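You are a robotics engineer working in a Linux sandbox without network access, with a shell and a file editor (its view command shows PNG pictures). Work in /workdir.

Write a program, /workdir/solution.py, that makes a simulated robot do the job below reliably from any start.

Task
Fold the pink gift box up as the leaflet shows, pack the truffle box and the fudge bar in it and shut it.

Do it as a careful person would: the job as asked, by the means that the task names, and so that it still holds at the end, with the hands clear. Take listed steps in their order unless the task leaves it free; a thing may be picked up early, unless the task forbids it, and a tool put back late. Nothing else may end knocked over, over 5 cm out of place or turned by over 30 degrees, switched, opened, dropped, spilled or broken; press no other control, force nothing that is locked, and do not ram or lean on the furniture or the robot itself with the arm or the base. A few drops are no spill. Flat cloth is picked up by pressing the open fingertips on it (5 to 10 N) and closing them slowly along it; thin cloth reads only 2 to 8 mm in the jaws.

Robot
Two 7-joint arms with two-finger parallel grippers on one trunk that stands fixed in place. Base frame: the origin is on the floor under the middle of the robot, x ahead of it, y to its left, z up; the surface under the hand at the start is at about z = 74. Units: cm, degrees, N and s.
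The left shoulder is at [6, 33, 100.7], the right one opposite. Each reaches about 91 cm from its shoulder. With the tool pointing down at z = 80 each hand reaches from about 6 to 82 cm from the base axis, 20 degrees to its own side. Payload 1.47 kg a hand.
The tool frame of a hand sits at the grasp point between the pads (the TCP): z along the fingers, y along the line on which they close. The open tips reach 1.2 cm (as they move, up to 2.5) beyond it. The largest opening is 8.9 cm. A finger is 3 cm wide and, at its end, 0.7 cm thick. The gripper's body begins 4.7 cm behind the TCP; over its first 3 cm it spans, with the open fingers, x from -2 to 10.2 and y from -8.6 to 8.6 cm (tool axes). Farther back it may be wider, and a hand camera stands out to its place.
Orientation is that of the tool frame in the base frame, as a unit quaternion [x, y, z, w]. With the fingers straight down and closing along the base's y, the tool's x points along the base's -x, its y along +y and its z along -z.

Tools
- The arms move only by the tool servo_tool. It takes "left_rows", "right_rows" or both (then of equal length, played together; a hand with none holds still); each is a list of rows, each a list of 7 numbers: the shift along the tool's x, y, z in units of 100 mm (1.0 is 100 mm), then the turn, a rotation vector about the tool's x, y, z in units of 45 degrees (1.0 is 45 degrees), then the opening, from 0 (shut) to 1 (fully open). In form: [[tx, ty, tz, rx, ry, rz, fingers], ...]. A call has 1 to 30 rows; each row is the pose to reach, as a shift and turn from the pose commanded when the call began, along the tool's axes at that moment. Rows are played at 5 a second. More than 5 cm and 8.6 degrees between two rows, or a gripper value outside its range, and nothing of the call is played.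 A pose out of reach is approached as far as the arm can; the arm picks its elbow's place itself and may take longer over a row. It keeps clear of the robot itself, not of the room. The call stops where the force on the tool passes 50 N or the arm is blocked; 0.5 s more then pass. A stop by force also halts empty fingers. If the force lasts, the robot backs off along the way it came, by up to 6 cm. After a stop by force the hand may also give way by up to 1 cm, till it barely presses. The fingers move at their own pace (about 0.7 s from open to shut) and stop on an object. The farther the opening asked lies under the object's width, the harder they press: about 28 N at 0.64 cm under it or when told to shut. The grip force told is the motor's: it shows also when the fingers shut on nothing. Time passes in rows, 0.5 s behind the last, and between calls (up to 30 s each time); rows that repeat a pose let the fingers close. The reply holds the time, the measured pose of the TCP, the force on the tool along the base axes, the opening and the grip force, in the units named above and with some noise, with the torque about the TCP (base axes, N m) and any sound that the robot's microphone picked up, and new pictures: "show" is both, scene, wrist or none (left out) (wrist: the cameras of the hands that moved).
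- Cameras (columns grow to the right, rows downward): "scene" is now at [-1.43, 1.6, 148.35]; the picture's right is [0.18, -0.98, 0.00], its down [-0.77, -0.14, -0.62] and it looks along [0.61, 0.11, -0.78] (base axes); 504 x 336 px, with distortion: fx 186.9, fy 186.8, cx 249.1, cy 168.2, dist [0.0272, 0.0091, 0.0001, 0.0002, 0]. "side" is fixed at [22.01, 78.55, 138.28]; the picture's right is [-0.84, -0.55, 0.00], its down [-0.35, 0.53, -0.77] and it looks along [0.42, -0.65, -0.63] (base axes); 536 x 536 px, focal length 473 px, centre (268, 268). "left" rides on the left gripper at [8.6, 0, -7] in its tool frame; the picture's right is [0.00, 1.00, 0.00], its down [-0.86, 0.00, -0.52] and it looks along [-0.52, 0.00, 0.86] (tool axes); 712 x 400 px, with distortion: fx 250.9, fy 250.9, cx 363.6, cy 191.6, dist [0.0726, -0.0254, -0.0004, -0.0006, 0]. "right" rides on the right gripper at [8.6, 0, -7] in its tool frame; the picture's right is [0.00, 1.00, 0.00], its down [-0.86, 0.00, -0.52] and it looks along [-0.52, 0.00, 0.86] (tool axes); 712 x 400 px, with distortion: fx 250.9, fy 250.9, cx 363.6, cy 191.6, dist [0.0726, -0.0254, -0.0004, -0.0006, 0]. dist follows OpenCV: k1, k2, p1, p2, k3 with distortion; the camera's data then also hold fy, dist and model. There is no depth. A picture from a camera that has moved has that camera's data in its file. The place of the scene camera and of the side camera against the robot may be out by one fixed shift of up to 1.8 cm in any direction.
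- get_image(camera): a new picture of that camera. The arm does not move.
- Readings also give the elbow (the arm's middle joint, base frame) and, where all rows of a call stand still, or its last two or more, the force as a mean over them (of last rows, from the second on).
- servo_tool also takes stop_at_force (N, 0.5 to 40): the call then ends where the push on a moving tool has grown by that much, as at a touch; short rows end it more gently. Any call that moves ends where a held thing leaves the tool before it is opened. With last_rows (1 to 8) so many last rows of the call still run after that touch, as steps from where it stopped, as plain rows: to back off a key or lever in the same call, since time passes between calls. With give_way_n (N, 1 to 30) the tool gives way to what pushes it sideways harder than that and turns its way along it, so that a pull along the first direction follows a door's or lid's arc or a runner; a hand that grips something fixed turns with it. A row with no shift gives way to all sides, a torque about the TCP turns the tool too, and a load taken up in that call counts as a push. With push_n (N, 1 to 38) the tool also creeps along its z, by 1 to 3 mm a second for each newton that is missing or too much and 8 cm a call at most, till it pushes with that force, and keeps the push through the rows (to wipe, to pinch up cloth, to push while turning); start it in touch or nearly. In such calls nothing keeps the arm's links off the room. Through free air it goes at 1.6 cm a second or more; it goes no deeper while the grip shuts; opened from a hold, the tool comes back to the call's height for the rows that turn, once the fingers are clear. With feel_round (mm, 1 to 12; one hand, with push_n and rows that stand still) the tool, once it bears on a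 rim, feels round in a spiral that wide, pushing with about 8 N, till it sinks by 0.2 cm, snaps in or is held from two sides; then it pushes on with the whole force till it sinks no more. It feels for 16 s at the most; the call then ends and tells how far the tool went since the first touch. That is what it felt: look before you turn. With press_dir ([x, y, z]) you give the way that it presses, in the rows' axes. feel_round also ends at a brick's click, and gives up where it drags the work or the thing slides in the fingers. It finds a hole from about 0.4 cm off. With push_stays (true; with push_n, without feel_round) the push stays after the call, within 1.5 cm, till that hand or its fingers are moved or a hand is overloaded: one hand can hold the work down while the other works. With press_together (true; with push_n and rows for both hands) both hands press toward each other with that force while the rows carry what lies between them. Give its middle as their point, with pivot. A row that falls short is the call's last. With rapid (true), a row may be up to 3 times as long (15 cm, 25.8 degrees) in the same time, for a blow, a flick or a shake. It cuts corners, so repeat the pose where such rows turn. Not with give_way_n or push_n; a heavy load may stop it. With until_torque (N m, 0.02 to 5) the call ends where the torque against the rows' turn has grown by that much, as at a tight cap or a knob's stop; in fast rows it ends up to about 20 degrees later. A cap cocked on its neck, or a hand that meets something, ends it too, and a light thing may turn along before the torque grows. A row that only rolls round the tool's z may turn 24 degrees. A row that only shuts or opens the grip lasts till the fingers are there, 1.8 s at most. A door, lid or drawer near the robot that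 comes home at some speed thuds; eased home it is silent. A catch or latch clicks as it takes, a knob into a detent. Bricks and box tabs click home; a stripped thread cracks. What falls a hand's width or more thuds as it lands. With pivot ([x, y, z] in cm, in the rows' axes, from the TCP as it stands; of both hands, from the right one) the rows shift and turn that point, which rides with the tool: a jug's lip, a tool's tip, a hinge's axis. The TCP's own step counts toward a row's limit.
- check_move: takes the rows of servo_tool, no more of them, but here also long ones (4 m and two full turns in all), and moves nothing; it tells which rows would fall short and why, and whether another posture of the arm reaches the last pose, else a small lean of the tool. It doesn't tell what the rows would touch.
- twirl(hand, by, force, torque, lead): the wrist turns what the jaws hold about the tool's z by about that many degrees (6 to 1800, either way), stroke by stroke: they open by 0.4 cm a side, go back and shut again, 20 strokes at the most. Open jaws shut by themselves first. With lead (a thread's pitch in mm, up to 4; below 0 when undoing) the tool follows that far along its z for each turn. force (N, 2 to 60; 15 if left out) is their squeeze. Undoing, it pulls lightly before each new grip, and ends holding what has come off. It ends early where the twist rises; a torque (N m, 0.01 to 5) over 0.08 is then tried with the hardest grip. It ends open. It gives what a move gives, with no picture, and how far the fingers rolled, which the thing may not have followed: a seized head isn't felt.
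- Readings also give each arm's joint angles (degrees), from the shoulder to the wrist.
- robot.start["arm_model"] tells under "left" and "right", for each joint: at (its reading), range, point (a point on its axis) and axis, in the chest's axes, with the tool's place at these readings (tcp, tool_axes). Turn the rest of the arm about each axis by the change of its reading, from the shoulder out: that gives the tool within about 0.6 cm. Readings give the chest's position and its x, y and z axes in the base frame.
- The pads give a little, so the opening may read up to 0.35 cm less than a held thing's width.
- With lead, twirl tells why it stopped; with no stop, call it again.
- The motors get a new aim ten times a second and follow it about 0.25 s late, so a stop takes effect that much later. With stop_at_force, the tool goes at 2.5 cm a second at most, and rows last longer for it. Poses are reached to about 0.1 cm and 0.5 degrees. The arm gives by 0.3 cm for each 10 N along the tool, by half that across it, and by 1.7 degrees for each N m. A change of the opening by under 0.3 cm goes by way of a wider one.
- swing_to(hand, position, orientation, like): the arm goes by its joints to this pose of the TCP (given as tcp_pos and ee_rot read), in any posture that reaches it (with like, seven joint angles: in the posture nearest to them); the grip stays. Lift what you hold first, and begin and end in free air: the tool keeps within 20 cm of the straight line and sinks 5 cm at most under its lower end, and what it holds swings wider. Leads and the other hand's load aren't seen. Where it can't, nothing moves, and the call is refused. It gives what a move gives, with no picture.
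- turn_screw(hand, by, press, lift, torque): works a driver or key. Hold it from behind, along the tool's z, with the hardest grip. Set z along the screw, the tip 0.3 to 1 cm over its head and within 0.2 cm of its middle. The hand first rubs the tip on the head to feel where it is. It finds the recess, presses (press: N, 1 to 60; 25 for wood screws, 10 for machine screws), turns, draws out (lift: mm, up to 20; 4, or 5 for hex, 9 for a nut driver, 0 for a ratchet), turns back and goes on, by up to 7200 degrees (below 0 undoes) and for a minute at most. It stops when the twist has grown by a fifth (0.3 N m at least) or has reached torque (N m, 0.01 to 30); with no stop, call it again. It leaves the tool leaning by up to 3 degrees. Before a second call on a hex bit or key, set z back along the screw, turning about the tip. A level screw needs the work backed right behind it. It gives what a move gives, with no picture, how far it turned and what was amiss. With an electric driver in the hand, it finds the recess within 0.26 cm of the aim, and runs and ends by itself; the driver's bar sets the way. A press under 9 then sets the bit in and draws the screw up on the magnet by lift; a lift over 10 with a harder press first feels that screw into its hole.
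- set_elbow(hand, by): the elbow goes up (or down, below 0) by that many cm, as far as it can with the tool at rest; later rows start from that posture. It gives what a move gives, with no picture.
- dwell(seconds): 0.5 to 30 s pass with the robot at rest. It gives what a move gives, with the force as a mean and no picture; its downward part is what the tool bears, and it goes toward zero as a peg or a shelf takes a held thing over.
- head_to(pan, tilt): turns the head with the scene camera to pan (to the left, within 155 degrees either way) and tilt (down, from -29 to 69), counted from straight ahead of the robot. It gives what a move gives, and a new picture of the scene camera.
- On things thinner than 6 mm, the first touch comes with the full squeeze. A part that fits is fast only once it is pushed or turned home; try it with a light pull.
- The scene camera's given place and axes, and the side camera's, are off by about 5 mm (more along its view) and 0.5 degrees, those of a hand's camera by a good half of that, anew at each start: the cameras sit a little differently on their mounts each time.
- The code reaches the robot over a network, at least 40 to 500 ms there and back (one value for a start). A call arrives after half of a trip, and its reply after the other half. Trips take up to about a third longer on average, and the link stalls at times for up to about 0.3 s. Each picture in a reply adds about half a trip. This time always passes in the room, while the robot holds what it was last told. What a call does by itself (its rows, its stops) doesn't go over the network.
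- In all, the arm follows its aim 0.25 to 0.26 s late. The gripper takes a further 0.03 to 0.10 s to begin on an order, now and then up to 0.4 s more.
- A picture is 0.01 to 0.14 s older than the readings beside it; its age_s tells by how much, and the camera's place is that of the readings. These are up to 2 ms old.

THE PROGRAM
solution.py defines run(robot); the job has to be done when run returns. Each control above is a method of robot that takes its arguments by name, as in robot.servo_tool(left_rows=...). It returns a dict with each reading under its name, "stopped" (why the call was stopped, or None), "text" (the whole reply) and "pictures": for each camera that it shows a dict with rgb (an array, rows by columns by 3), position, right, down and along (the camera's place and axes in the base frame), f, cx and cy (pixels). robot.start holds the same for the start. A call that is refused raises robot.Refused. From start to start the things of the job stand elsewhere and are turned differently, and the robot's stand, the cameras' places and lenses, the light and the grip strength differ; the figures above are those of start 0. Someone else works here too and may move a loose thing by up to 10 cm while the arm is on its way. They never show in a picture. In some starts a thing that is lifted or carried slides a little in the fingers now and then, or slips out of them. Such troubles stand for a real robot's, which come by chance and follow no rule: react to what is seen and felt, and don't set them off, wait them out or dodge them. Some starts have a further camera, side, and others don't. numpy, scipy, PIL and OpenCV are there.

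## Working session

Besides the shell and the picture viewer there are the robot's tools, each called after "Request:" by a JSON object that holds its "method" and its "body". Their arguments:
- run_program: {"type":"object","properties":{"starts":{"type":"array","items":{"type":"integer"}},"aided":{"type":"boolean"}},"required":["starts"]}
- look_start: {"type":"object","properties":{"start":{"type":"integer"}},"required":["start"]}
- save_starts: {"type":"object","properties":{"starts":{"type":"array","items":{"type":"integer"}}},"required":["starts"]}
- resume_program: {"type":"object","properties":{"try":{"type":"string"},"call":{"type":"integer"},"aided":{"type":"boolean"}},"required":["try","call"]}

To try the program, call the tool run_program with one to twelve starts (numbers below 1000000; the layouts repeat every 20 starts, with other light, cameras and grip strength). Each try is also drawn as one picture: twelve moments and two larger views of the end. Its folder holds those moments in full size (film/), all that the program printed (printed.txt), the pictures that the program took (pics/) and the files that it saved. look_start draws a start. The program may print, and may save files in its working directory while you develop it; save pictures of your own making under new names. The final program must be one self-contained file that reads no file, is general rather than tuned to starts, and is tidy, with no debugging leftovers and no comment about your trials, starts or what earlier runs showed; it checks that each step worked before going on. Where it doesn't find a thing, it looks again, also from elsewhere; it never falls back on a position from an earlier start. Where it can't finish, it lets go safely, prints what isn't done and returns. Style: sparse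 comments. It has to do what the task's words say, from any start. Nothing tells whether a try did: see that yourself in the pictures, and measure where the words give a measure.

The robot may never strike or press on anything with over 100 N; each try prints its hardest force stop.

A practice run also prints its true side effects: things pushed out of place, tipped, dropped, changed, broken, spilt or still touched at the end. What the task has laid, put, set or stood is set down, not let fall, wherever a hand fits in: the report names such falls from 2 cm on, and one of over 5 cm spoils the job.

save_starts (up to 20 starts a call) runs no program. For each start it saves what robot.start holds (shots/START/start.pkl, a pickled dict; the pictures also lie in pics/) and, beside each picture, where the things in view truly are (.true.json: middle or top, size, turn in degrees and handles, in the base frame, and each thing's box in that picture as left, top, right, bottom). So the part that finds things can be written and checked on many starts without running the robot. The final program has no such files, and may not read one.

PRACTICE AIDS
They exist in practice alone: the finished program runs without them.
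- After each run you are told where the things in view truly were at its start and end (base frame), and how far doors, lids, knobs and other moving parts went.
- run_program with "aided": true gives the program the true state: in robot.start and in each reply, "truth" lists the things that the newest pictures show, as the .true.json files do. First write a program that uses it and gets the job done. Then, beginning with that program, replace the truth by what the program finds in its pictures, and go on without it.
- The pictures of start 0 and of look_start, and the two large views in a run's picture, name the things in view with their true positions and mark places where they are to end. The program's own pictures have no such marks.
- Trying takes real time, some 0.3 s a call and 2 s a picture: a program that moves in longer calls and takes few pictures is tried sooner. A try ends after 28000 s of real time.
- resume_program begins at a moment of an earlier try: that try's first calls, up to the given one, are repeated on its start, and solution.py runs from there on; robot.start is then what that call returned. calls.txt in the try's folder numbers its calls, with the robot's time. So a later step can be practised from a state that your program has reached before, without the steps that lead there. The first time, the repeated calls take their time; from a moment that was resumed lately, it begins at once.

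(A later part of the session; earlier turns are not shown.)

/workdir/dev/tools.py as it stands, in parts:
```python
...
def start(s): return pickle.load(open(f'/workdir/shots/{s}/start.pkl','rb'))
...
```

```bash
cd /workdir/dev; cat geom.py work.py walls.py table.py aid.py e8.py; cat tools.py; cat lg build.sh
```

```text
# The blank in its own frame: u along the box, v toward the lid, z up from the table.
CARD = 0.3
HALF_U, HALF_V, WALL = 10.83, 6.65, 6.3
EAR_U, ROLL_U, SIDE_END = 10.49, 17.13, 23.9
LID_V, LID_U, TUCK_V, TUCK_END = 12.96, 9.68, 25.88, 31.5
SIGN = {"left": -1, "right": 1}


def make_panels():
    """name: (parent, a point on its crease, the way it points when flat, outline)"""
    def rect(u0, u1, v0, v1):
        return [(u0, v0), (u1, v0), (u1, v1), (u0, v1)]

    def both(half):
        return half + [(-u, v) for u, v in half[::-1]]

    panels = {
        "base": (None, None, None, rect(-HALF_U, HALF_U, -HALF_V, HALF_V)),
        "front": ("base", (0, -HALF_V), (0, -1), both([(EAR_U, -HALF_V), (EAR_U, -LID_V), (1, -LID_V), (0.7, -12.25), (0.05, -11.96)])),
        "back": ("base", (0, HALF_V), (0, 1), rect(-EAR_U, EAR_U, HALF_V, LID_V)),
        "lid": ("back", (0, LID_V), (0, 1), rect(-LID_U, LID_U, LID_V, TUCK_V)),
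        "tuck": ("lid", (0, TUCK_V), (0, 1), both([(9.2, TUCK_V), (9.2, 29.3), (8.9, 30.4), (8.1, 31.2), (7, TUCK_END)])),
    }
    ear = [(EAR_U, 6.85), (16.8, 6.85), (16.8, 11.1), (14.2, 12.5), (EAR_U, 12.7)]
    wing = [(LID_U, 13.05), (11, 13.4), (12.5, 14.8), (14, 17), (15, 18.7), (15, 23.2), (LID_U, 25.1)]
    for side, s in SIGN.items():
        parts = {"outer": ("base", HALF_U, 0, rect(HALF_U, ROLL_U, -6.75, 6.75)),
                 "top": (side + " outer", ROLL_U, 0, rect(ROLL_U, 17.8, -6.35, 6.35)),
                 "inner": (side + " top", 17.8, 0, [(17.8, -6.35), (SIDE_END, -6.1), (SIDE_END, 6.1), (17.8, 6.35)]),
                 "front ear": ("front", EAR_U, -HALF_V, [(u, -v) for u, v in ear]),
                 "back ear": ("back", EAR_U, HALF_V, ear),
                 "wing": ("lid", LID_U, LID_V, wing)}
        for name, (parent, u0, v0, outline) in parts.items():
            panels[side + " " + name] = (parent, (s * u0, v0), (s, 0), [(s * u, v) for u, v in outline])
    return panels


PANELS = make_panels()


def flat(uv, z=CARD / 2):
    uv = np.asarray(uv, float)
    return np.concatenate([uv, np.full(uv.shape[:-1] + (1,), z)], -1)


class Crease:
    def __init__(self, o, out, inward):
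        self.o, self.out, self.inward = o, out, inward
        self.axis = np.cross(out, inward)

    def along(self, deg):
        return self.out * np.cos(np.radians(deg)) + self.inward * np.sin(np.radians(deg))

    def at(self, deg, r):
        return self.o + r * self.along(deg)


class Box:
    def __init__(self, x, y, z, yaw, angles=None):
        self.o, self.yaw, self.R = np.array([x, y, z], float), float(yaw), rot(UP, yaw)
        self.angles = dict(angles or {})

    def at(self, p):
        return self.o + np.asarray(p, float) @ self.R.T

    def local(self, p):
        return (np.asarray(p, float) - self.o) @ self.R

    def folded(self, **angles):
        return Box(*self.o, self.yaw, {**self.angles, **angles})

    def placing(self, name):
        """Rotation and shift that take the flat panel to where it is, in the box's frame."""
        parent, point, out, _ = PANELS[name]
        if parent is None:
            return np.eye(3), np.zeros(3)
        R, t = self.placing(parent)
        turn = rot(np.cross(flat(out, 0), UP), self.angles.get(name, 0.0))
        return R @ turn, t + R @ (flat(point) - turn @ flat(point))

    def crease(self, name, through=None):
        parent, point, out, _ = PANELS[name]
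        R, t = self.placing(parent)
        return Crease(R @ flat(point if through is None else through) + t, R @ flat(out, 0), R @ UP)

    def pose(self, local):
        return Pose(self.at(local.p), self.R @ local.R, local.w)


PAD_HALF, PAD_THICK = 1.5, 0.7


def reach(w):
    return float(np.interp(w, [0, 2, 4, 6, 7.5, 8.9], [2.55, 2.53, 2.42, 2.1, 1.75, 1.25]))


def leaning(toward, deg, roll=0.0):
    """Tool pointing down with the hand leaning toward a side, the camera on its upper side."""
    t = unit([toward[0], toward[1], 0])
    return rot(np.cross(UP, t), deg) @ frame(-UP, x=-t) @ rot(UP, roll)


def finger_at(point, R, w=0.0, x=0.0, y=0.0, up=0.0):
    """Pose that puts a point of the fingers, counted from the middle of their ends, at a place."""
    return Pose(np.asarray(point, float) - R @ [x, y, reach(w) - up], R, w)


def finger_corners(w):
    ends = [(x * PAD_HALF, y * (w / 2 + PAD_THICK), 0.0) for x in (-1, 1) for y in (-1, 1)]
    return np.array(ends + [(x * 1.1, y * (w / 2 + 1.35), -1.0) for x in (-1, 1) for y in (-1, 1)])


def touching(point, normal, R, w=0.0):
    """Pose in which the fingers touch a plane at a point, pressing along its normal."""
    corners = finger_corners(w) @ R.T
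    lead = corners @ normal
    weight = np.exp((lead - lead.max()) / 0.25)
    contact = weight @ corners / weight.sum()
    return finger_at(np.asarray(point, float) - contact - normal * (lead.max() - contact @ normal), R, w)


def pushing(crease, deg, r, R, w=0.0):
    normal = crease.along(deg + 90)
    return touching(crease.at(deg, r) - normal * CARD / 2, normal, R, w)


def steps(a, b, most=8.0):
    return np.linspace(a, b, int(np.ceil(abs(b - a) / most)) + 1)


JOINT_GIVE = np.array([3e-6, 2e-5, 8e-6, 8e-6, 5e-5, 3e-5, 5e-5])
OTHER = {"left": "right", "right": "left"}
SCOOP_OPEN = 4.5


class Job:
    def __init__(self, robot):
        self.arms = Arms(robot)
        self.box = None

    def move(self, hand, path, **options):
        path = [path] if isinstance(path, Pose) else path
        return self.arms.go({hand: [self.box.pose(q) for q in path]}, **options)

    def here(self, hand):
        aim = self.arms.aim[hand]
        return Pose(self.box.local(aim.p), self.box.R.T @ aim.R, aim.w)

    def hover(self, hand, pose, height=14.0):
        self.arms.swing(hand, self.box.pose(pose.moved([0, 0, height])))

    def withdraw(self, hand, back=8.0, up=10.0):
        q = self.here(hand)
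        q = q.moved(-back * q.R[:, 2])
        self.move(hand, [q, q.moved([0, 0, up])])

    def give(self, hand):
        J = self.arms.chain[hand].forward(np.radians(self.arms.joints(hand)))[2][:3]
        return (J * JOINT_GIVE) @ J.T

    def press(self, hands, force):
        """Bear straight down, making up for the way the arms give."""
        arms, want = self.arms, force * UP
        felt = {h: np.zeros(3) for h in hands}
        for _ in range(4):
            arms.go({h: [arms.aim[h].moved(-0.85 * self.give(h) @ (want - felt[h]))] * 5 for h in hands})
            felt = {h: arms.mean_force(h) for h in hands}
            if all(abs(f[2] - force) < 0.15 * force + 0.5 and np.linalg.norm(f[:2]) < 0.1 * force + 0.7 for f in felt.values()):
                break
        log("press", {h: np.round(f, 1).tolist() for h, f in felt.items()})

    def hold_down(self, hand, pose, force=18.0):
        self.move(hand, [pose.moved([0, 0, 1.5]), pose.moved([0, 0, 0.4]), pose, pose])
        self.rest = self.arms.aim[hand]
        self.press([hand], force)

    def let_up(self, hand):
        self.arms.go({hand: [self.rest, self.rest, self.rest.moved([0, 0, 0.5]), self.rest.moved([0, 0, 2])]})


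def standing(u, v, R):
    """Closed fingers with their lowest edge on the flat card at (u, v)."""
    return finger_at([u, v, CARD], R, x=-PAD_HALF)


def ramp(crease, deg, length, pitch, depth, over=0.0, roll=0.0, yaw=0.0, finger=0):
    """The fingers' narrow side against a flap's free edge, reaching past it by depth."""
    R = leaning(crease.out, 0)
    y = R[:, 1]
    R = rot(np.cross(UP, crease.out), pitch) @ rot(np.cross(crease.out, y), yaw) @ rot(np.cross(y, UP), roll) @ R
    side = finger * (SCOOP_OPEN / 2 + PAD_THICK)
    edge = crease.at(deg, length - over) - crease.along(deg + 90) * CARD / 2
    return finger_at(edge + side * y, R, SCOOP_OPEN, x=PAD_HALF, y=side, up=depth)


def scoop(crease, length, top, lift=1.1, over=0.5):
    """One finger lifts the edge by friction, the other gets below it and takes it up like a ramp."""
    def deg(height):
        return np.degrees(np.arcsin(height / length))

    clear = 0.12
    roll = np.degrees(np.arcsin((lift - clear) / (SCOOP_OPEN + 2 * PAD_THICK)))
    path = [ramp(crease, 0, length, -1.5, -clear, o, -1.5, 4, 1) for o in (-1.0, -0.3, 0, over / 2, over)]
    path += [ramp(crease, deg(s * (lift - clear)), length, -1.5, -clear, over, s * (roll + 1.5) - 1.5, 4, 1) for s in (0.35, 0.7, 1)]
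    path += [ramp(crease, deg(lift - clear), length, 0, -clear, over, roll, 0, 1)]
    path += [ramp(crease, deg(lift), length, 0, lift - clear, over, roll, -4, -1)]
    for s in (0.2, 0.4, 0.6, 0.8, 1):
        path.append(ramp(crease, deg(lift + 2.2 * s), length, 35 * s, lift - clear, over * (1 - 0.4 * s), roll * (1 - s), -4, -1))
    for a in steps(deg(lift + 2.2), 55, min(6.0, 100 / length))[1:]:
        s = (a - deg(lift + 2.2)) / (55 - deg(lift + 2.2))
        path.append(ramp(crease, a, length, 35, lift - clear + 0.6 * s, 0.6 * over * (1 - s), 0, -4 * (1 - s), -1))
    R = leaning(crease.out, 35)
    for a in steps(55, top, min(8.0, 140 / length))[1:]:
        path.append(finger_at(crease.at(a, length - lift - 0.5) - crease.along(a + 90) * CARD / 2, R, SCOOP_OPEN, x=PAD_HALF))
    return path


MIDDLE = np.array([0.0, 5.5, 0.0])


DRAG_PAIRS = [((-14, 0), (14, 0)), ((-13.5, 9.6), (13.5, -9.6)), ((-13.5, -9.6), (13.5, 9.6)), ((0, 28.5), (0, -9.5)),
              ((-12.3, 20.5), (13.5, -9.6)), ((12.3, 20.5), (-13.5, -9.6))]
RIM = np.concatenate([np.linspace(a, b, 5) for *_, shape in PANELS.values() for a, b in zip(shape, np.roll(shape, 1, 0))])


def plan_drag(J, goal):
    """The pair of panels and the way that bring the flat blank nearest to its goal in one stroke."""
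    box, best = J.box, (np.inf,)
    need = (goal.yaw - box.yaw + 180) % 360 - 180
    s = np.linspace(0, 1, 13)
    for pair in DRAG_PAIRS + [p[::-1] for p in DRAG_PAIRS]:
        d = box.R @ flat(np.subtract(*pair), 0)
        line = np.degrees(np.arctan2(d[1], d[0]))
        if not 35 <= line <= 145:
            continue
        for share, dx, dy, bulge in product((1, 0.6), (0, -4, 3), (0, 6, 12), (0, 6, 12)):
            turn = share * np.clip(need, 33 - line, 147 - line)
            end = goal.at(MIDDLE) + [dx, dy, 0]
            way = []
            for k in s:
                centre = box.at(MIDDLE) * (1 - k) + end * k + np.array([dx / 2, bulge, 0]) * np.sin(np.pi * k)
                way.append(Box(*(centre - rot(UP, box.yaw + k * turn) @ MIDDLE), box.yaw + k * turn))
            room = np.array([J.table.room(b.at(flat(RIM))) for b in way])
            tips = np.array([b.at(flat(pair)) for b in way])
            far = np.linalg.norm(tips[..., :2] - [J.arms.chain[h].shoulder[:2] for h in HANDS], axis=-1)
            cost = (abs(need - turn) / 4 + np.hypot(dx, dy) + 0.1 * bulge + 0.05 * max(far.max(), 70)
                    + 30 * max(0, min(2.5, room[0]) - room.min()) + 30 * max(0, J.table.edge + 3 - tips[..., 0].min())
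                    + 5 * max(0, far.max() - 79) + 5 * max(0, 27 - far.min()))
            best = min(best, (cost, pair, way), key=lambda c: c[0])
    log("drag", round(best[0], 1), best[1], np.round(best[2][-1].o, 1), round(best[2][-1].yaw))
    return best[1:]


def drag(J, pair, way):
    arms = J.arms
    facing = {h: unit(arms.chain[h].shoulder[:2] * [1, 2.2] - way[6].at(flat(p))[:2]) for h, p in zip(HANDS, pair)}
    facing = {h: [0.6 * f[0], SIGN[h] * -0.8] for h, f in facing.items()}

    def poses(box, z=0.0):
        return {h: finger_at(box.at(flat(p, CARD + z)), leaning(facing[h], 28), x=-PAD_HALF) for h, p in zip(HANDS, pair)}

    for h, q in poses(way[0], 12).items():
        arms.swing(h, q)
    arms.go(poses(way[0], 1))
    arms.go(poses(way[0]), cm=0.5)
    J.press(HANDS, 7.0)
    sunk = {h: arms.aim[h].p - q.p for h, q in poses(way[0]).items()}
    arms.go({h: [poses(b)[h].moved(sunk[h]) for b in way + way[-1:] * 2] for h in HANDS}, cm=1.5)
    log("slid", {h: np.round(arms.mean_force(h), 1).tolist() for h in HANDS})
    arms.go(poses(way[-1], 0.5), cm=0.4)
    arms.go(poses(way[-1], 14))


def place_blank(J):
    goal = J.table.first_place()
    for _ in range(6):
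        off = J.box.o - goal.o
        if abs((J.box.yaw + 180) % 360 - 180) < 8 and abs(off[0]) < 1.8 and -2 < off[1] < 3:
            return
        drag(J, *plan_drag(J, goal))
        J.see("slid")
        log(np.round(J.box.o, 1), round(J.box.yaw, 1))


def lift_flap(J, hand, name, length, top, holding, **options):
    J.hover(OTHER[hand], holding)
    J.hover(hand, scoop(J.box.crease(name), length, top, **options)[0])
    J.hold_down(OTHER[hand], holding)
    J.see("held")
    path = scoop(J.box.crease(name), length, top, **options)
    J.move(hand, [path[0].moved([0, 0, 1])])
    J.move(hand, path + [path[-1]] * 3)
    J.see("scooped", force=hand)
    J.move(hand, [ramp(J.box.crease(name), a, length, 35, d) for a, d in ((55, 1.5), (42, 1.5), (32, 1.0), (32, -1.5))], cm=2)
    J.let_up(OTHER[hand])
    J.see("lifted " + name)


def bend_front(J, goal):
    J.hold_down("left", standing(-4.5, 4.0, leaning([0, 1], 45)), 16)
    J.see("held")
    crease = J.box.crease("front")
    path = [ramp(crease, 30, WALL, 35, d) for d in (-1, 1.0)] + [ramp(crease, a, WALL, 35, 1.3) for a in (40, 50)]
    path += [pushing(crease, a, 5.2, leaning([0, -1], 35), SCOOP_OPEN) for a in steps(60, goal)]
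    J.move("right", path + [path[-1]] * 3)
    J.see("bent", force="right")
    J.move("right", path[:4:-2] + [path[5].moved([0, -4, 3])])
    J.let_up("left")
    J.see("front")


def bend_back(J, goal):
    holding = standing(-21, 1, leaning([-0.3, -1], 35))
    J.withdraw("right", 4, 12)
    J.hover("right", holding)
    J.hold_down("right", holding, 16)
    J.see("held")
    crease = J.box.crease("back", (-3, HALF_V))
    first = J.box.angles["back"] - 6
    path = [pushing(crease, a, np.interp(a, [100, 135], [16.5, 12]), leaning([0, 1], np.interp(a, [45, 110], [65, 40])), SCOOP_OPEN)
            for a in steps(first, goal, 5)]
    away = path[0].moved(-11 * crease.along(first + 180))
    J.move("left", [away] + path + [path[-1]] * 3)
    J.see("bent", force="left")
    back = [q for q, a in zip(path, steps(first, goal, 5)) if a > 72][::-2]
    J.move("left", back + [back[-1].moved([0, 6, 0])])
    J.let_up("right")
    J.see("back")


class Table:
    """The near edge, the foot of the leaflet's stand and the slab's outline."""

    def __init__(self, edge, stand, slab):
        self.edge, self.stand, self.slab = edge, stand, slab

    def room(self, points):
        x, y, yaw = self.slab
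        d = np.abs((points[:, :2] - [x, y]) @ rot(UP, yaw)[:2, :2]) - [6.5, 12.5]
        slab = np.where(d.max(1) > 0, np.linalg.norm(np.maximum(d, 0), axis=1), d.max(1))
        return min(slab.min(), self.stand - points[:, 0].max())

    def first_place(self):
        for y in np.arange(5.0, 45.0):
            box = Box(self.edge + 24.5, y, 74.0, 0)
            if self.room(box.at(flat(np.r_[RIM, [(-4, -19), (4, -19)]]))) > 3:
                break
        return box


import pickle
TRUE = {"front": "front wall", "back": "back wall", "lid": "lid", "tuck": "tuck flap"}
for _s in HANDS:
    TRUE.update({_s + " outer": _s + " outer wall", _s + " top": _s + " wall top", _s + " inner": _s + " inner wall",
                 _s + " front ear": _s + " front ear", _s + " back ear": _s + " back ear", _s + " wing": _s + " lid wing"})
SHORT = {k: "".join(w[0] for w in k.split()).capitalize() if " " in k else k for k in TRUE}


def with_model(start):
    if "arm_model" in start:
        return start
    return {**start, "arm_model": pickle.load(open("/workdir/shots/7/start.pkl", "rb"))["arm_model"]}


def log(*a):
    with open("log.txt", "a") as f:
        print(*a, file=f)


def things(r):
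    t = r.get("truth") or []
    if isinstance(t, dict):
        t = t["things"]
    return {x["name"]: x for x in t}


def true_box(T, old):
    n = "pink gift box"
    angles = dict(old.angles) if old else {}
    angles.update({k: T[n + " " + v]["now"] for k, v in TRUE.items() if n + " " + v in T})
    model = Box(0, 0, 0, 0, angles)
    P, Q = [], []
    if n in T:
        P.append((0, 0)), Q.append(T[n]["centre"][:2])
    for k in ("front", "back", "lid", "tuck", "left outer", "right outer", "left top", "right top", "left inner", "right inner"):
        if n + " " + TRUE[k] in T:
            P.append(model.crease(k).o[:2]), Q.append(T[n + " " + TRUE[k]]["pivot"][:2])
    if len(P) < 3:
        return Box(*old.o, old.yaw, angles) if n not in T else Box(*T[n]["centre"][:2], 74.0, T[n]["yaw"], angles)
    P, Q = np.array(P, float), np.array(Q, float)
    a, b = P - P.mean(0), Q - Q.mean(0)
    yaw = np.degrees(np.arctan2((a[:, 0] * b[:, 1] - a[:, 1] * b[:, 0]).sum(), (a * b).sum()))
    o = Q.mean(0) - rot(UP, yaw)[:2, :2] @ P.mean(0)
    return Box(o[0], o[1], 74.0, yaw, angles)


def _see(J, tag="", cams=("left", "right"), force=None):
    T = {}
    for c in cams:
        J.arms.look(c)
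        T.update(things(J.arms.last_pic))
    old, J.box, J.T = J.box, true_box(T, J.box), T
    s = " ".join("%s=%.0f" % (SHORT[k], v) for k, v in J.box.angles.items() if abs(v) >= 1.5 and (old is None or abs(v - old.angles.get(k, 0)) >= 1))
    if old is not None:
        d, t = old.local(J.box.o)[:2], J.box.yaw - old.yaw
        if np.abs(d).max() > 0.12 or abs(t) > 0.5:
            s += " moved %s %.1f" % (np.round(d, 1).tolist(), t)
    if "pink gift box" in T and T["pink gift box"]["tilt"]:
        s += " tilt %s" % T["pink gift box"]["tilt"]
    if force:
        s += " f%s" % np.round(J.box.R.T @ J.arms.mean_force(force), 1).tolist()
    log("%s [t=%.0f]" % (tag, J.arms.last["t"]), s)


Job.see = _see


def _trace(A, dense, i, j):
    skip = ("stops so far", "left joints allow", "right joints allow", "t:", "left_", "right_", "chest", "head pan", "time")
    notes = [l for l in A.last["text"].split("\n") if l.strip() and not l.startswith(skip) and "by as much as was asked" not in l]
    off = {h: round(float(np.linalg.norm(A.pose(h).p - v[j - 1].p)), 1) for h, v in dense.items()}
    if notes or (max(off.values()) > 2.5 and not A.last["stopped"]):
        log("   !", off, " / ".join(notes)[:200])


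Arms.trace = _trace


def aided_table(J, edge):
    J.see("start", ("left", "scene", "right"))
    s = J.T["marble slab"]
    J.table = Table(edge, edge + 54, (s["centre"][0], s["centre"][1], s["yaw"]))


def run(robot):
    J = Job(robot)
    aided_table(J, 27.5)
    place_blank(J)
    if abs(J.box.yaw) > 12:
        return
    lift_flap(J, "right", "front", WALL, 75, standing(0, 0.5, leaning([0, 1], 40)))
    if J.box.angles["front"] < 20:
        return
    bend_front(J, 164)
    J.withdraw("left"), J.withdraw("right")
    lift_flap(J, "left", "back", TUCK_END - HALF_V, 72, standing(0, -0.5, leaning([0, -1], 25)), lift=1.5, over=0.4)
    if J.box.angles["back"] < 20:
        return
    bend_back(J, 159)
    J.withdraw("left"), J.withdraw("right")
    J.see("end", ("side",))
import json,pickle,glob,os,sys
sys.path.insert(0,'/workdir/dev')
from base import *
def load_cam(png):
    d=json.load(open(png[:-4]+'.json')); d['rgb']=cv2.imread(png)[:,:,::-1].copy(); return Camera(d)
def truth(s):
    T={}
    for f in glob.glob(f'/workdir/shots/{s}/pics/*.true.json'):
        for t in json.load(open(f))['things']: T[t['name']]=t
    return T
def start(s): return pickle.load(open(f'/workdir/shots/{s}/start.pkl','rb'))
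def save(name,rgb,scale=1):
    if scale!=1: rgb=cv2.resize(rgb,None,fx=scale,fy=scale,interpolation=cv2.INTER_CUBIC if scale>1 else cv2.INTER_AREA)
    cv2.imwrite('/workdir/pics/'+name,rgb[:,:,::-1])
def ortho(cam,o,ex,ey,w,h,res):
    u,v=np.meshgrid(np.arange(0,w,res),np.arange(0,h,res))
    P=np.array(o)+u[...,None]*np.array(ex)+v[...,None]*np.array(ey)
    uv=cam.project(P).astype(np.float32)
    return cv2.remap(cam.rgb,uv[...,0],uv[...,1],cv2.INTER_CUBIC)
def montage(ims,cols):
    h=max(i.shape[0] for i in ims); w=max(i.shape[1] for i in ims)
    rows=(len(ims)+cols-1)//cols
    W=np.zeros((h*rows,w*cols,3),np.uint8)
    for k,i in enumerate(ims): W[(k//cols)*h:(k//cols)*h+i.shape[0],(k%cols)*w:(k%cols)*w+i.shape[1]]=i
    return W
#!/bin/bash
cd /workdir/runs; n=${1:-1}; for d in $(ls -d */ | tail -$n); do echo "== $d"; sed -E 's/ e\[[^]]*\] a[0-9.]+//g' ${d}log.txt | cut -c1-${2:-220}; done
#!/bin/bash
cd /workdir/dev; cat "$@" > ../solution.py; python3 -c "import ast;ast.parse(open('/workdir/solution.py').read())"
```

```bash
cd /workdir; ls; ls pics | tail -40; ls runs/020_start7; cat runs/020_start7/log.txt | tail -30; tail -5 runs/020_start7/calls.txt; cat shots/7/pics/*scene*.true.json | head -c 5000
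```

```text
dev
geom.py
pics
runs
shots
solution.py
start0
summ.py
a.png
all_scene.png
all_side.png
blank0.png
fing.png
hand.png
leaf.png
ortho_all.png
calls.txt
film
film.png
log.txt
pics
printed.txt
solution.py
slid [t=24]  moved [-0.6, 1.0] 57.4
[49.1 17.8 74. ] -29.1
drag 3.5 ((0, 28.5), (0, -9.5)) [52. 16. 74.] 0
press {'left': [2.2, 0.6, 6.1], 'right': [0.3, -1.0, 7.6]}
slid {'left': [3.5, -0.1, 8.3], 'right': [-2.9, 0.4, 8.0]}
slid [t=45]  moved [1.6, -0.2] 14.9
[50.5 16.8 74. ] -14.2
drag 3.5 ((0, 28.5), (0, -9.5)) [52. 16. 74.] 0
press {'left': [1.1, 0.1, 5.9], 'right': [0.6, 0.5, 6.8]}
slid {'left': [3.6, 0.5, 7.1], 'right': [-3.5, 0.1, 7.9]}
slid [t=63]  moved [0.8, -0.2] 6.9
[51.1 16.5 74. ] -7.2
press {'left': [1.7, -0.8, 15.7]}
held [t=75] 
scooped [t=82] front=68 moved [-0.1, 0.4] -0.8 f[0.1, -5.0, 0.2]
lifted front [t=86] front=33
press {'left': [1.4, -1.5, 13.6]}
held [t=92] 
bent [t=98] front=145 Lfe=-22 Rfe=-22 moved [0.4, 1.8] 3.8 f[-1.6, -8.2, 8.3]
front [t=102] front=77 Lfe=-7 Rfe=-7 moved [0.2, 0.7] 2.6
press {'right': [1.7, 1.2, 16.5]}
held [t=115] 
scooped [t=125] back=62 lid=12 tuck=4 f[0.4, 1.0, 0.2]
lifted back [t=130] back=24
press {'right': [1.8, -0.6, 14.8]}
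held [t=138] 
bent [t=147] front=74 back=144 Lbe=-14 lid=22 moved [-0.1, -1.6] -3.8 f[-5.3, 7.8, 15.6]
   ! {'left': 23.2} stopped in row 3 (left hand): the held thing left the tool; the commanded pose is now the measured one
back [t=152] front=73 back=76 Lbe=-3 Rbe=-3 lid=10 moved [0.0, -1.6] -3.3
end [t=156] 
109 152.1 s get_image
110 152.2 s get_image
111 153.9 s servo_tool
112 155.7 s servo_tool
113 155.8 s get_image
{"time_s": 0.0, "things": [{"name": "pink gift box", "centre": [48.2, 17.1, 74.1], "size": [21.6, 13.3, 0.3], "yaw": -87.0, "tilt": 0, "foot_top_z": [74.0, 74.3], "box": [191, 159, 248, 190]}, {"name": "truffle box", "centre": [61.8, -11.3, 76.1], "size": [10.5, 4.4, 1.8], "yaw": 131.0, "tilt": 0, "foot_top_z": [75.2, 77.0], "box": [279, 142, 305, 161]}, {"name": "pink gift box inside", "top": [48.6, 17.2, 74.3], "size": [17.2, 10.6], "yaw": -87.0}, {"name": "fudge bar", "centre": [54.0, -19.0, 76.1], "size": [10.5, 4.4, 1.8], "yaw": 138.0, "tilt": 0, "foot_top_z": [75.2, 77.0], "box": [299, 156, 324, 179]}, {"name": "pink gift box left front ear", "centre": [37.7, 30.0, 74.1], "handles": [[38.0, 32.5, 74.1]], "moves": "turns", "axis": [1.0, 0.06, 0.0], "pivot": [37.7, 27.0, 74.1], "now": -0.0, "shut_open": [90.0, 0.0], "box": [172, 187, 191, 201]}, {"name": "pink gift box left outer wall", "centre": [47.4, 31.1, 74.1], "moves": "turns", "axis": [1.0, 0.06, 0.0], "pivot": [47.6, 28.0, 74.1], "now": 0.0, "shut_open": [90.0, 0.0], "box": [174, 159, 197, 187]}, {"name": "pink gift box right inner wall", "centre": [49.5, -3.7, 74.1], "handles": [[49.6, -6.1, 74.1]], "moves": "turns", "axis": [-1.0, -0.06, 0.0], "pivot": [49.3, -0.6, 74.1], "now": 0.0, "shut_open": [90.0, 0.0], "box": [264, 163, 281, 190]}, {"name": "pink gift box left wall top", "centre": [47.2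, 34.6, 74.1], "moves": "turns", "axis": [1.0, 0.06, 0.0], "pivot": [47.2, 34.2, 74.1], "now": 0.0, "shut_open": [90.0, 0.0], "box": [173, 159, 182, 186]}, {"name": "marble slab", "centre": [57.9, -15.2, 74.6], "size": [13.0, 25.0, 1.2], "yaw": 135.0, "tilt": 0, "foot_top_z": [74.0, 75.2], "box": [271, 138, 334, 190]}, {"name": "pink gift box front wall", "centre": [38.4, 16.6, 74.1], "moves": "turns", "axis": [-0.06, 1.0, 0.0], "pivot": [41.6, 16.7, 74.1], "now": 0.0, "shut_open": [90.0, 0.0], "box": [187, 187, 246, 204]}, {"name": "pink gift box left inner wall", "centre": [47.0, 38.0, 74.1], "handles": [[46.8, 40.3, 74.1]], "moves": "turns", "axis": [1.0, 0.06, 0.0], "pivot": [47.1, 34.9, 74.1], "now": 0.0, "shut_open": [90.0, 0.0], "box": [158, 159, 180, 185]}, {"name": "pink gift box right wall top", "centre": [49.3, -0.3, 74.1], "moves": "turns", "axis": [-1.0, -0.06, 0.0], "pivot": [49.2, 0.0, 74.1], "now": 0.0, "shut_open": [90.0, 0.0], "box": [263, 163, 265, 190]}, {"name": "pink gift box left back ear", "centre": [57.1, 31.2, 74.1], "handles": [[56.5, 33.6, 74.1]], "moves": "turns", "axis": [1.0, 0.06, 0.0], "pivot": [57.4, 28.2, 74.1], "now": 0.0, "shut_open": [90.0, 0.0], "box": [183, 149, 200, 159]}, {"name": "pink gift box right front ear", "centre": [39.4, 3.1, 74.1], "handles": [[39.9, 0.7, 74.1]], "moves": "turns", "axis": [-1.0, -0.06, 0.0], "pivot": [39.0, 6.1, 74.1], "now": -0.0, "shut_open": [90.0, 0.0], "box": [244, 190, 262, 203]}, {"name": "pink gift box right outer wall", "centre": [49.0, 3.2, 74.1], "moves": "turns", "axis": [-1.0, -0.06, 0.0], "pivot": [48.9, 6.3, 74.1], "now": 0.0, "shut_open": [90.0, 0.0], "box": [247, 162, 263, 191]}, {"name": "pink gift box back wall", "centre": [58.0, 17.7, 74.1], "moves": "turns", "axis": [0.06, -1.0, 0.0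], "pivot": [54.8, 17.5, 74.1], "now": -0.0, "shut_open": [90.0, 0.0], "box": [198, 148, 248, 162]}]}
```

View /workdir/start0/pics/000_side.png

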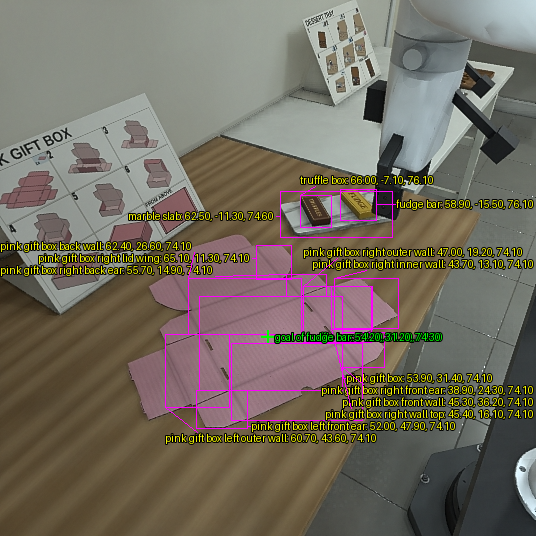

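View /workdir/pics/leaf.png

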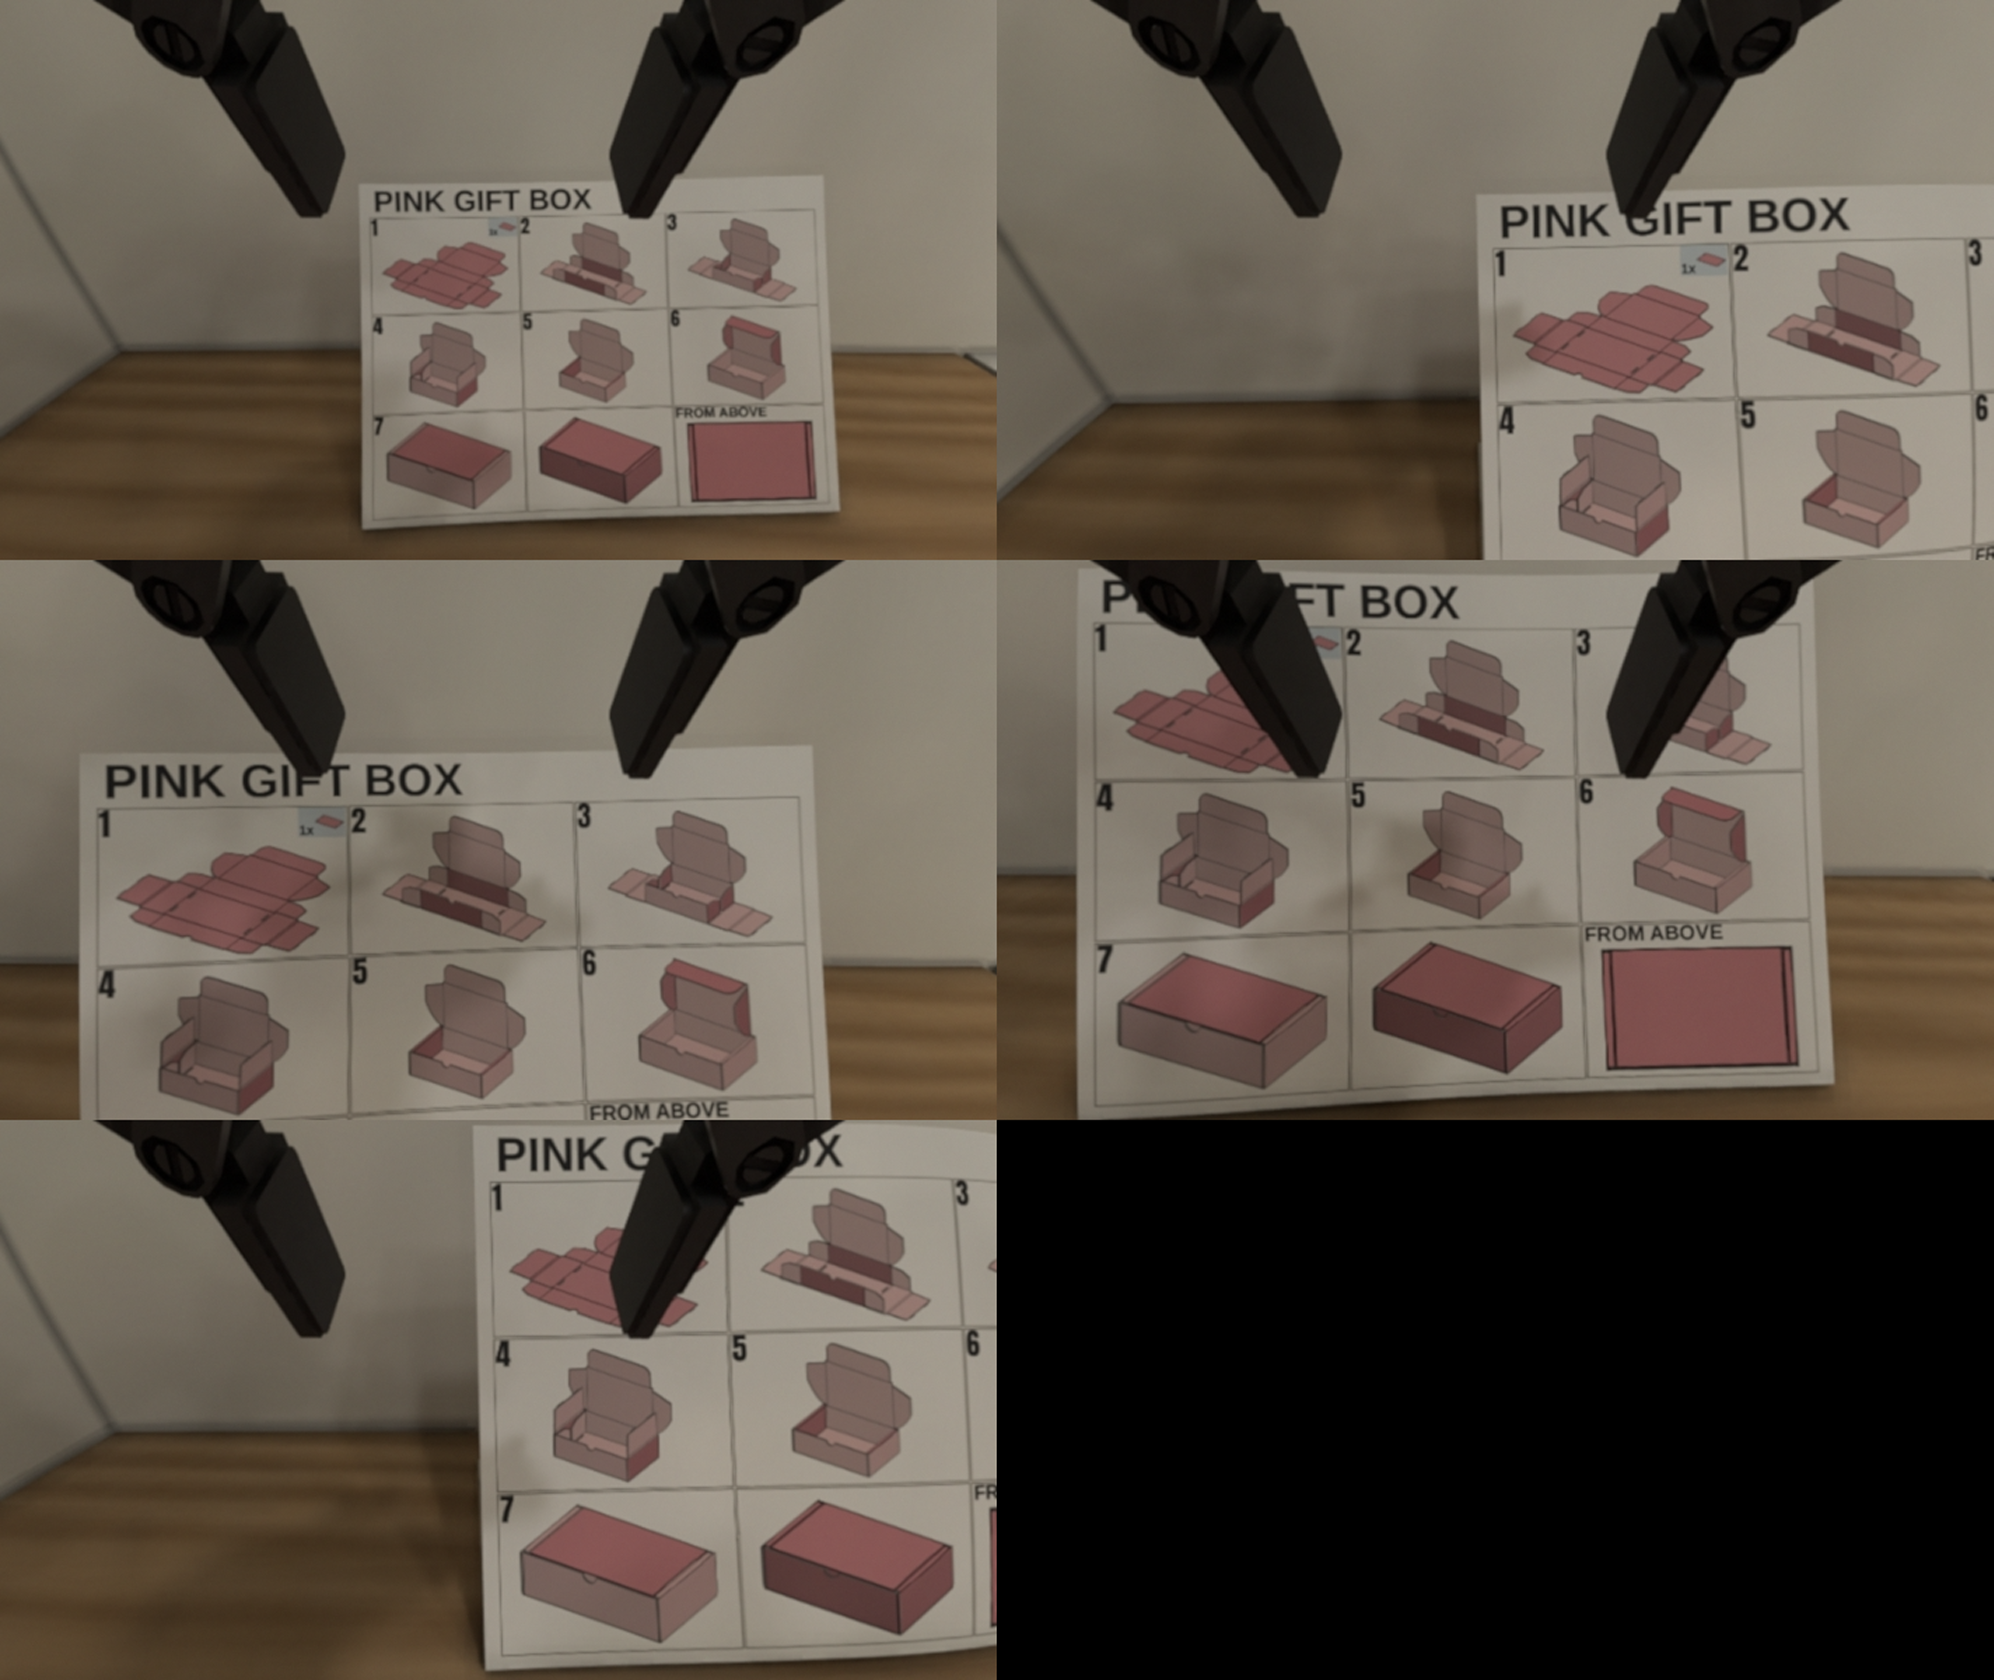

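View /workdir/runs/020_start7/film.png

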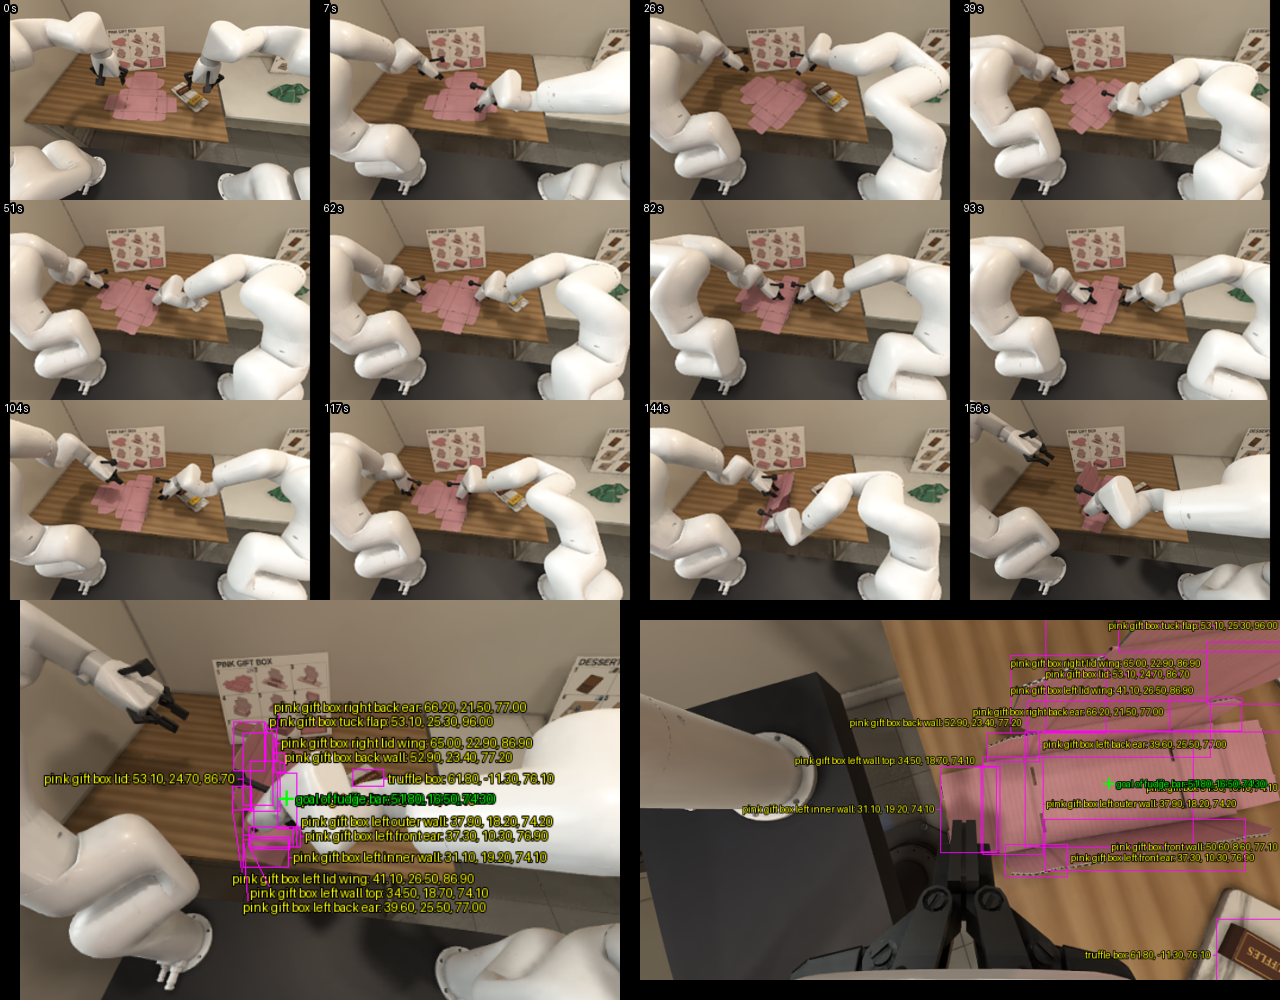

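View /workdir/pics/hand.png

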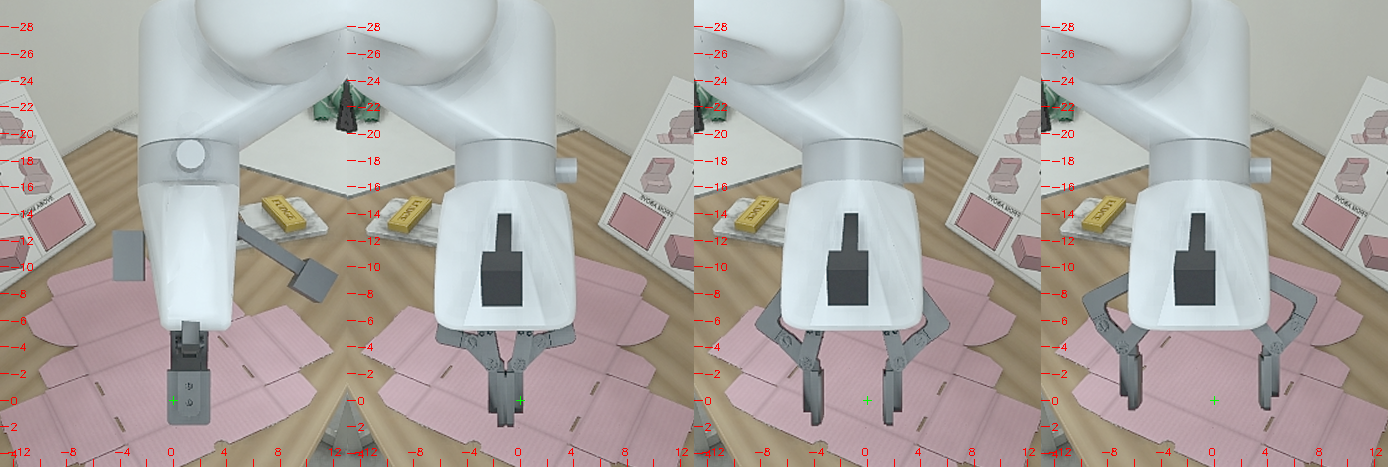

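```bash
cd /workdir/dev
python3 -c "
import pickle
s=pickle.load(open('/workdir/shots/7/start.pkl','rb'))
print([k for k in s]); import json
for h in ['left']: print(json.dumps(s['arm_model'][h]))
"
```

```text
['stopped', 'text', 't', 'left_tcp_pos', 'left_ee_rot', 'left_wrist_force', 'left_moment', 'left_gripper_width', 'left_finger_force', 'left_joint angles', 'left_elbow', 'right_tcp_pos', 'right_ee_rot', 'right_wrist_force', 'right_moment', 'right_gripper_width', 'right_finger_force', 'right_joint angles', 'right_elbow', 'chest position', 'chest axes', 'head pan, tilt', 'pictures', 'arm_model']
{"at": [31.84, -24.01, -18.72, 131.03, -7.89, 72.0, -162.88], "range": [[-175.0, 175.0], [-116.0, 118.0], [-175.0, 175.0], [-3.0, 181.0], [-175.0, 175.0], [-95.0, 178.0], [-175.0, 175.0]], "point": [[6.0, 33.0, 0.0], [6.0, 33.0, 0.0], [-4.13, 39.29, 26.77], [0.62, 38.32, 28.79], [34.34, 29.07, 25.51], [34.34, 29.07, 25.51], [41.6, 26.84, 15.81]], "axis": [[0.0, 0.0, -1.0], [0.5275, 0.8495, 0.0], [0.3456, -0.2146, -0.9135], [0.2505, 0.9593, -0.1306], [-0.9091, 0.2795, 0.309], [0.2938, 0.9559, 0.0], [-0.0001, 0.0001, 1.0]], "slides": [false, false, false, false, false, false, false], "tcp": [41.6, 26.84, 0.83], "tool_axes": [[-1.0, -0.0005, -0.0001], [-0.0005, 1.0, -0.0001], [0.0001, -0.0001, -1.0]]}
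```

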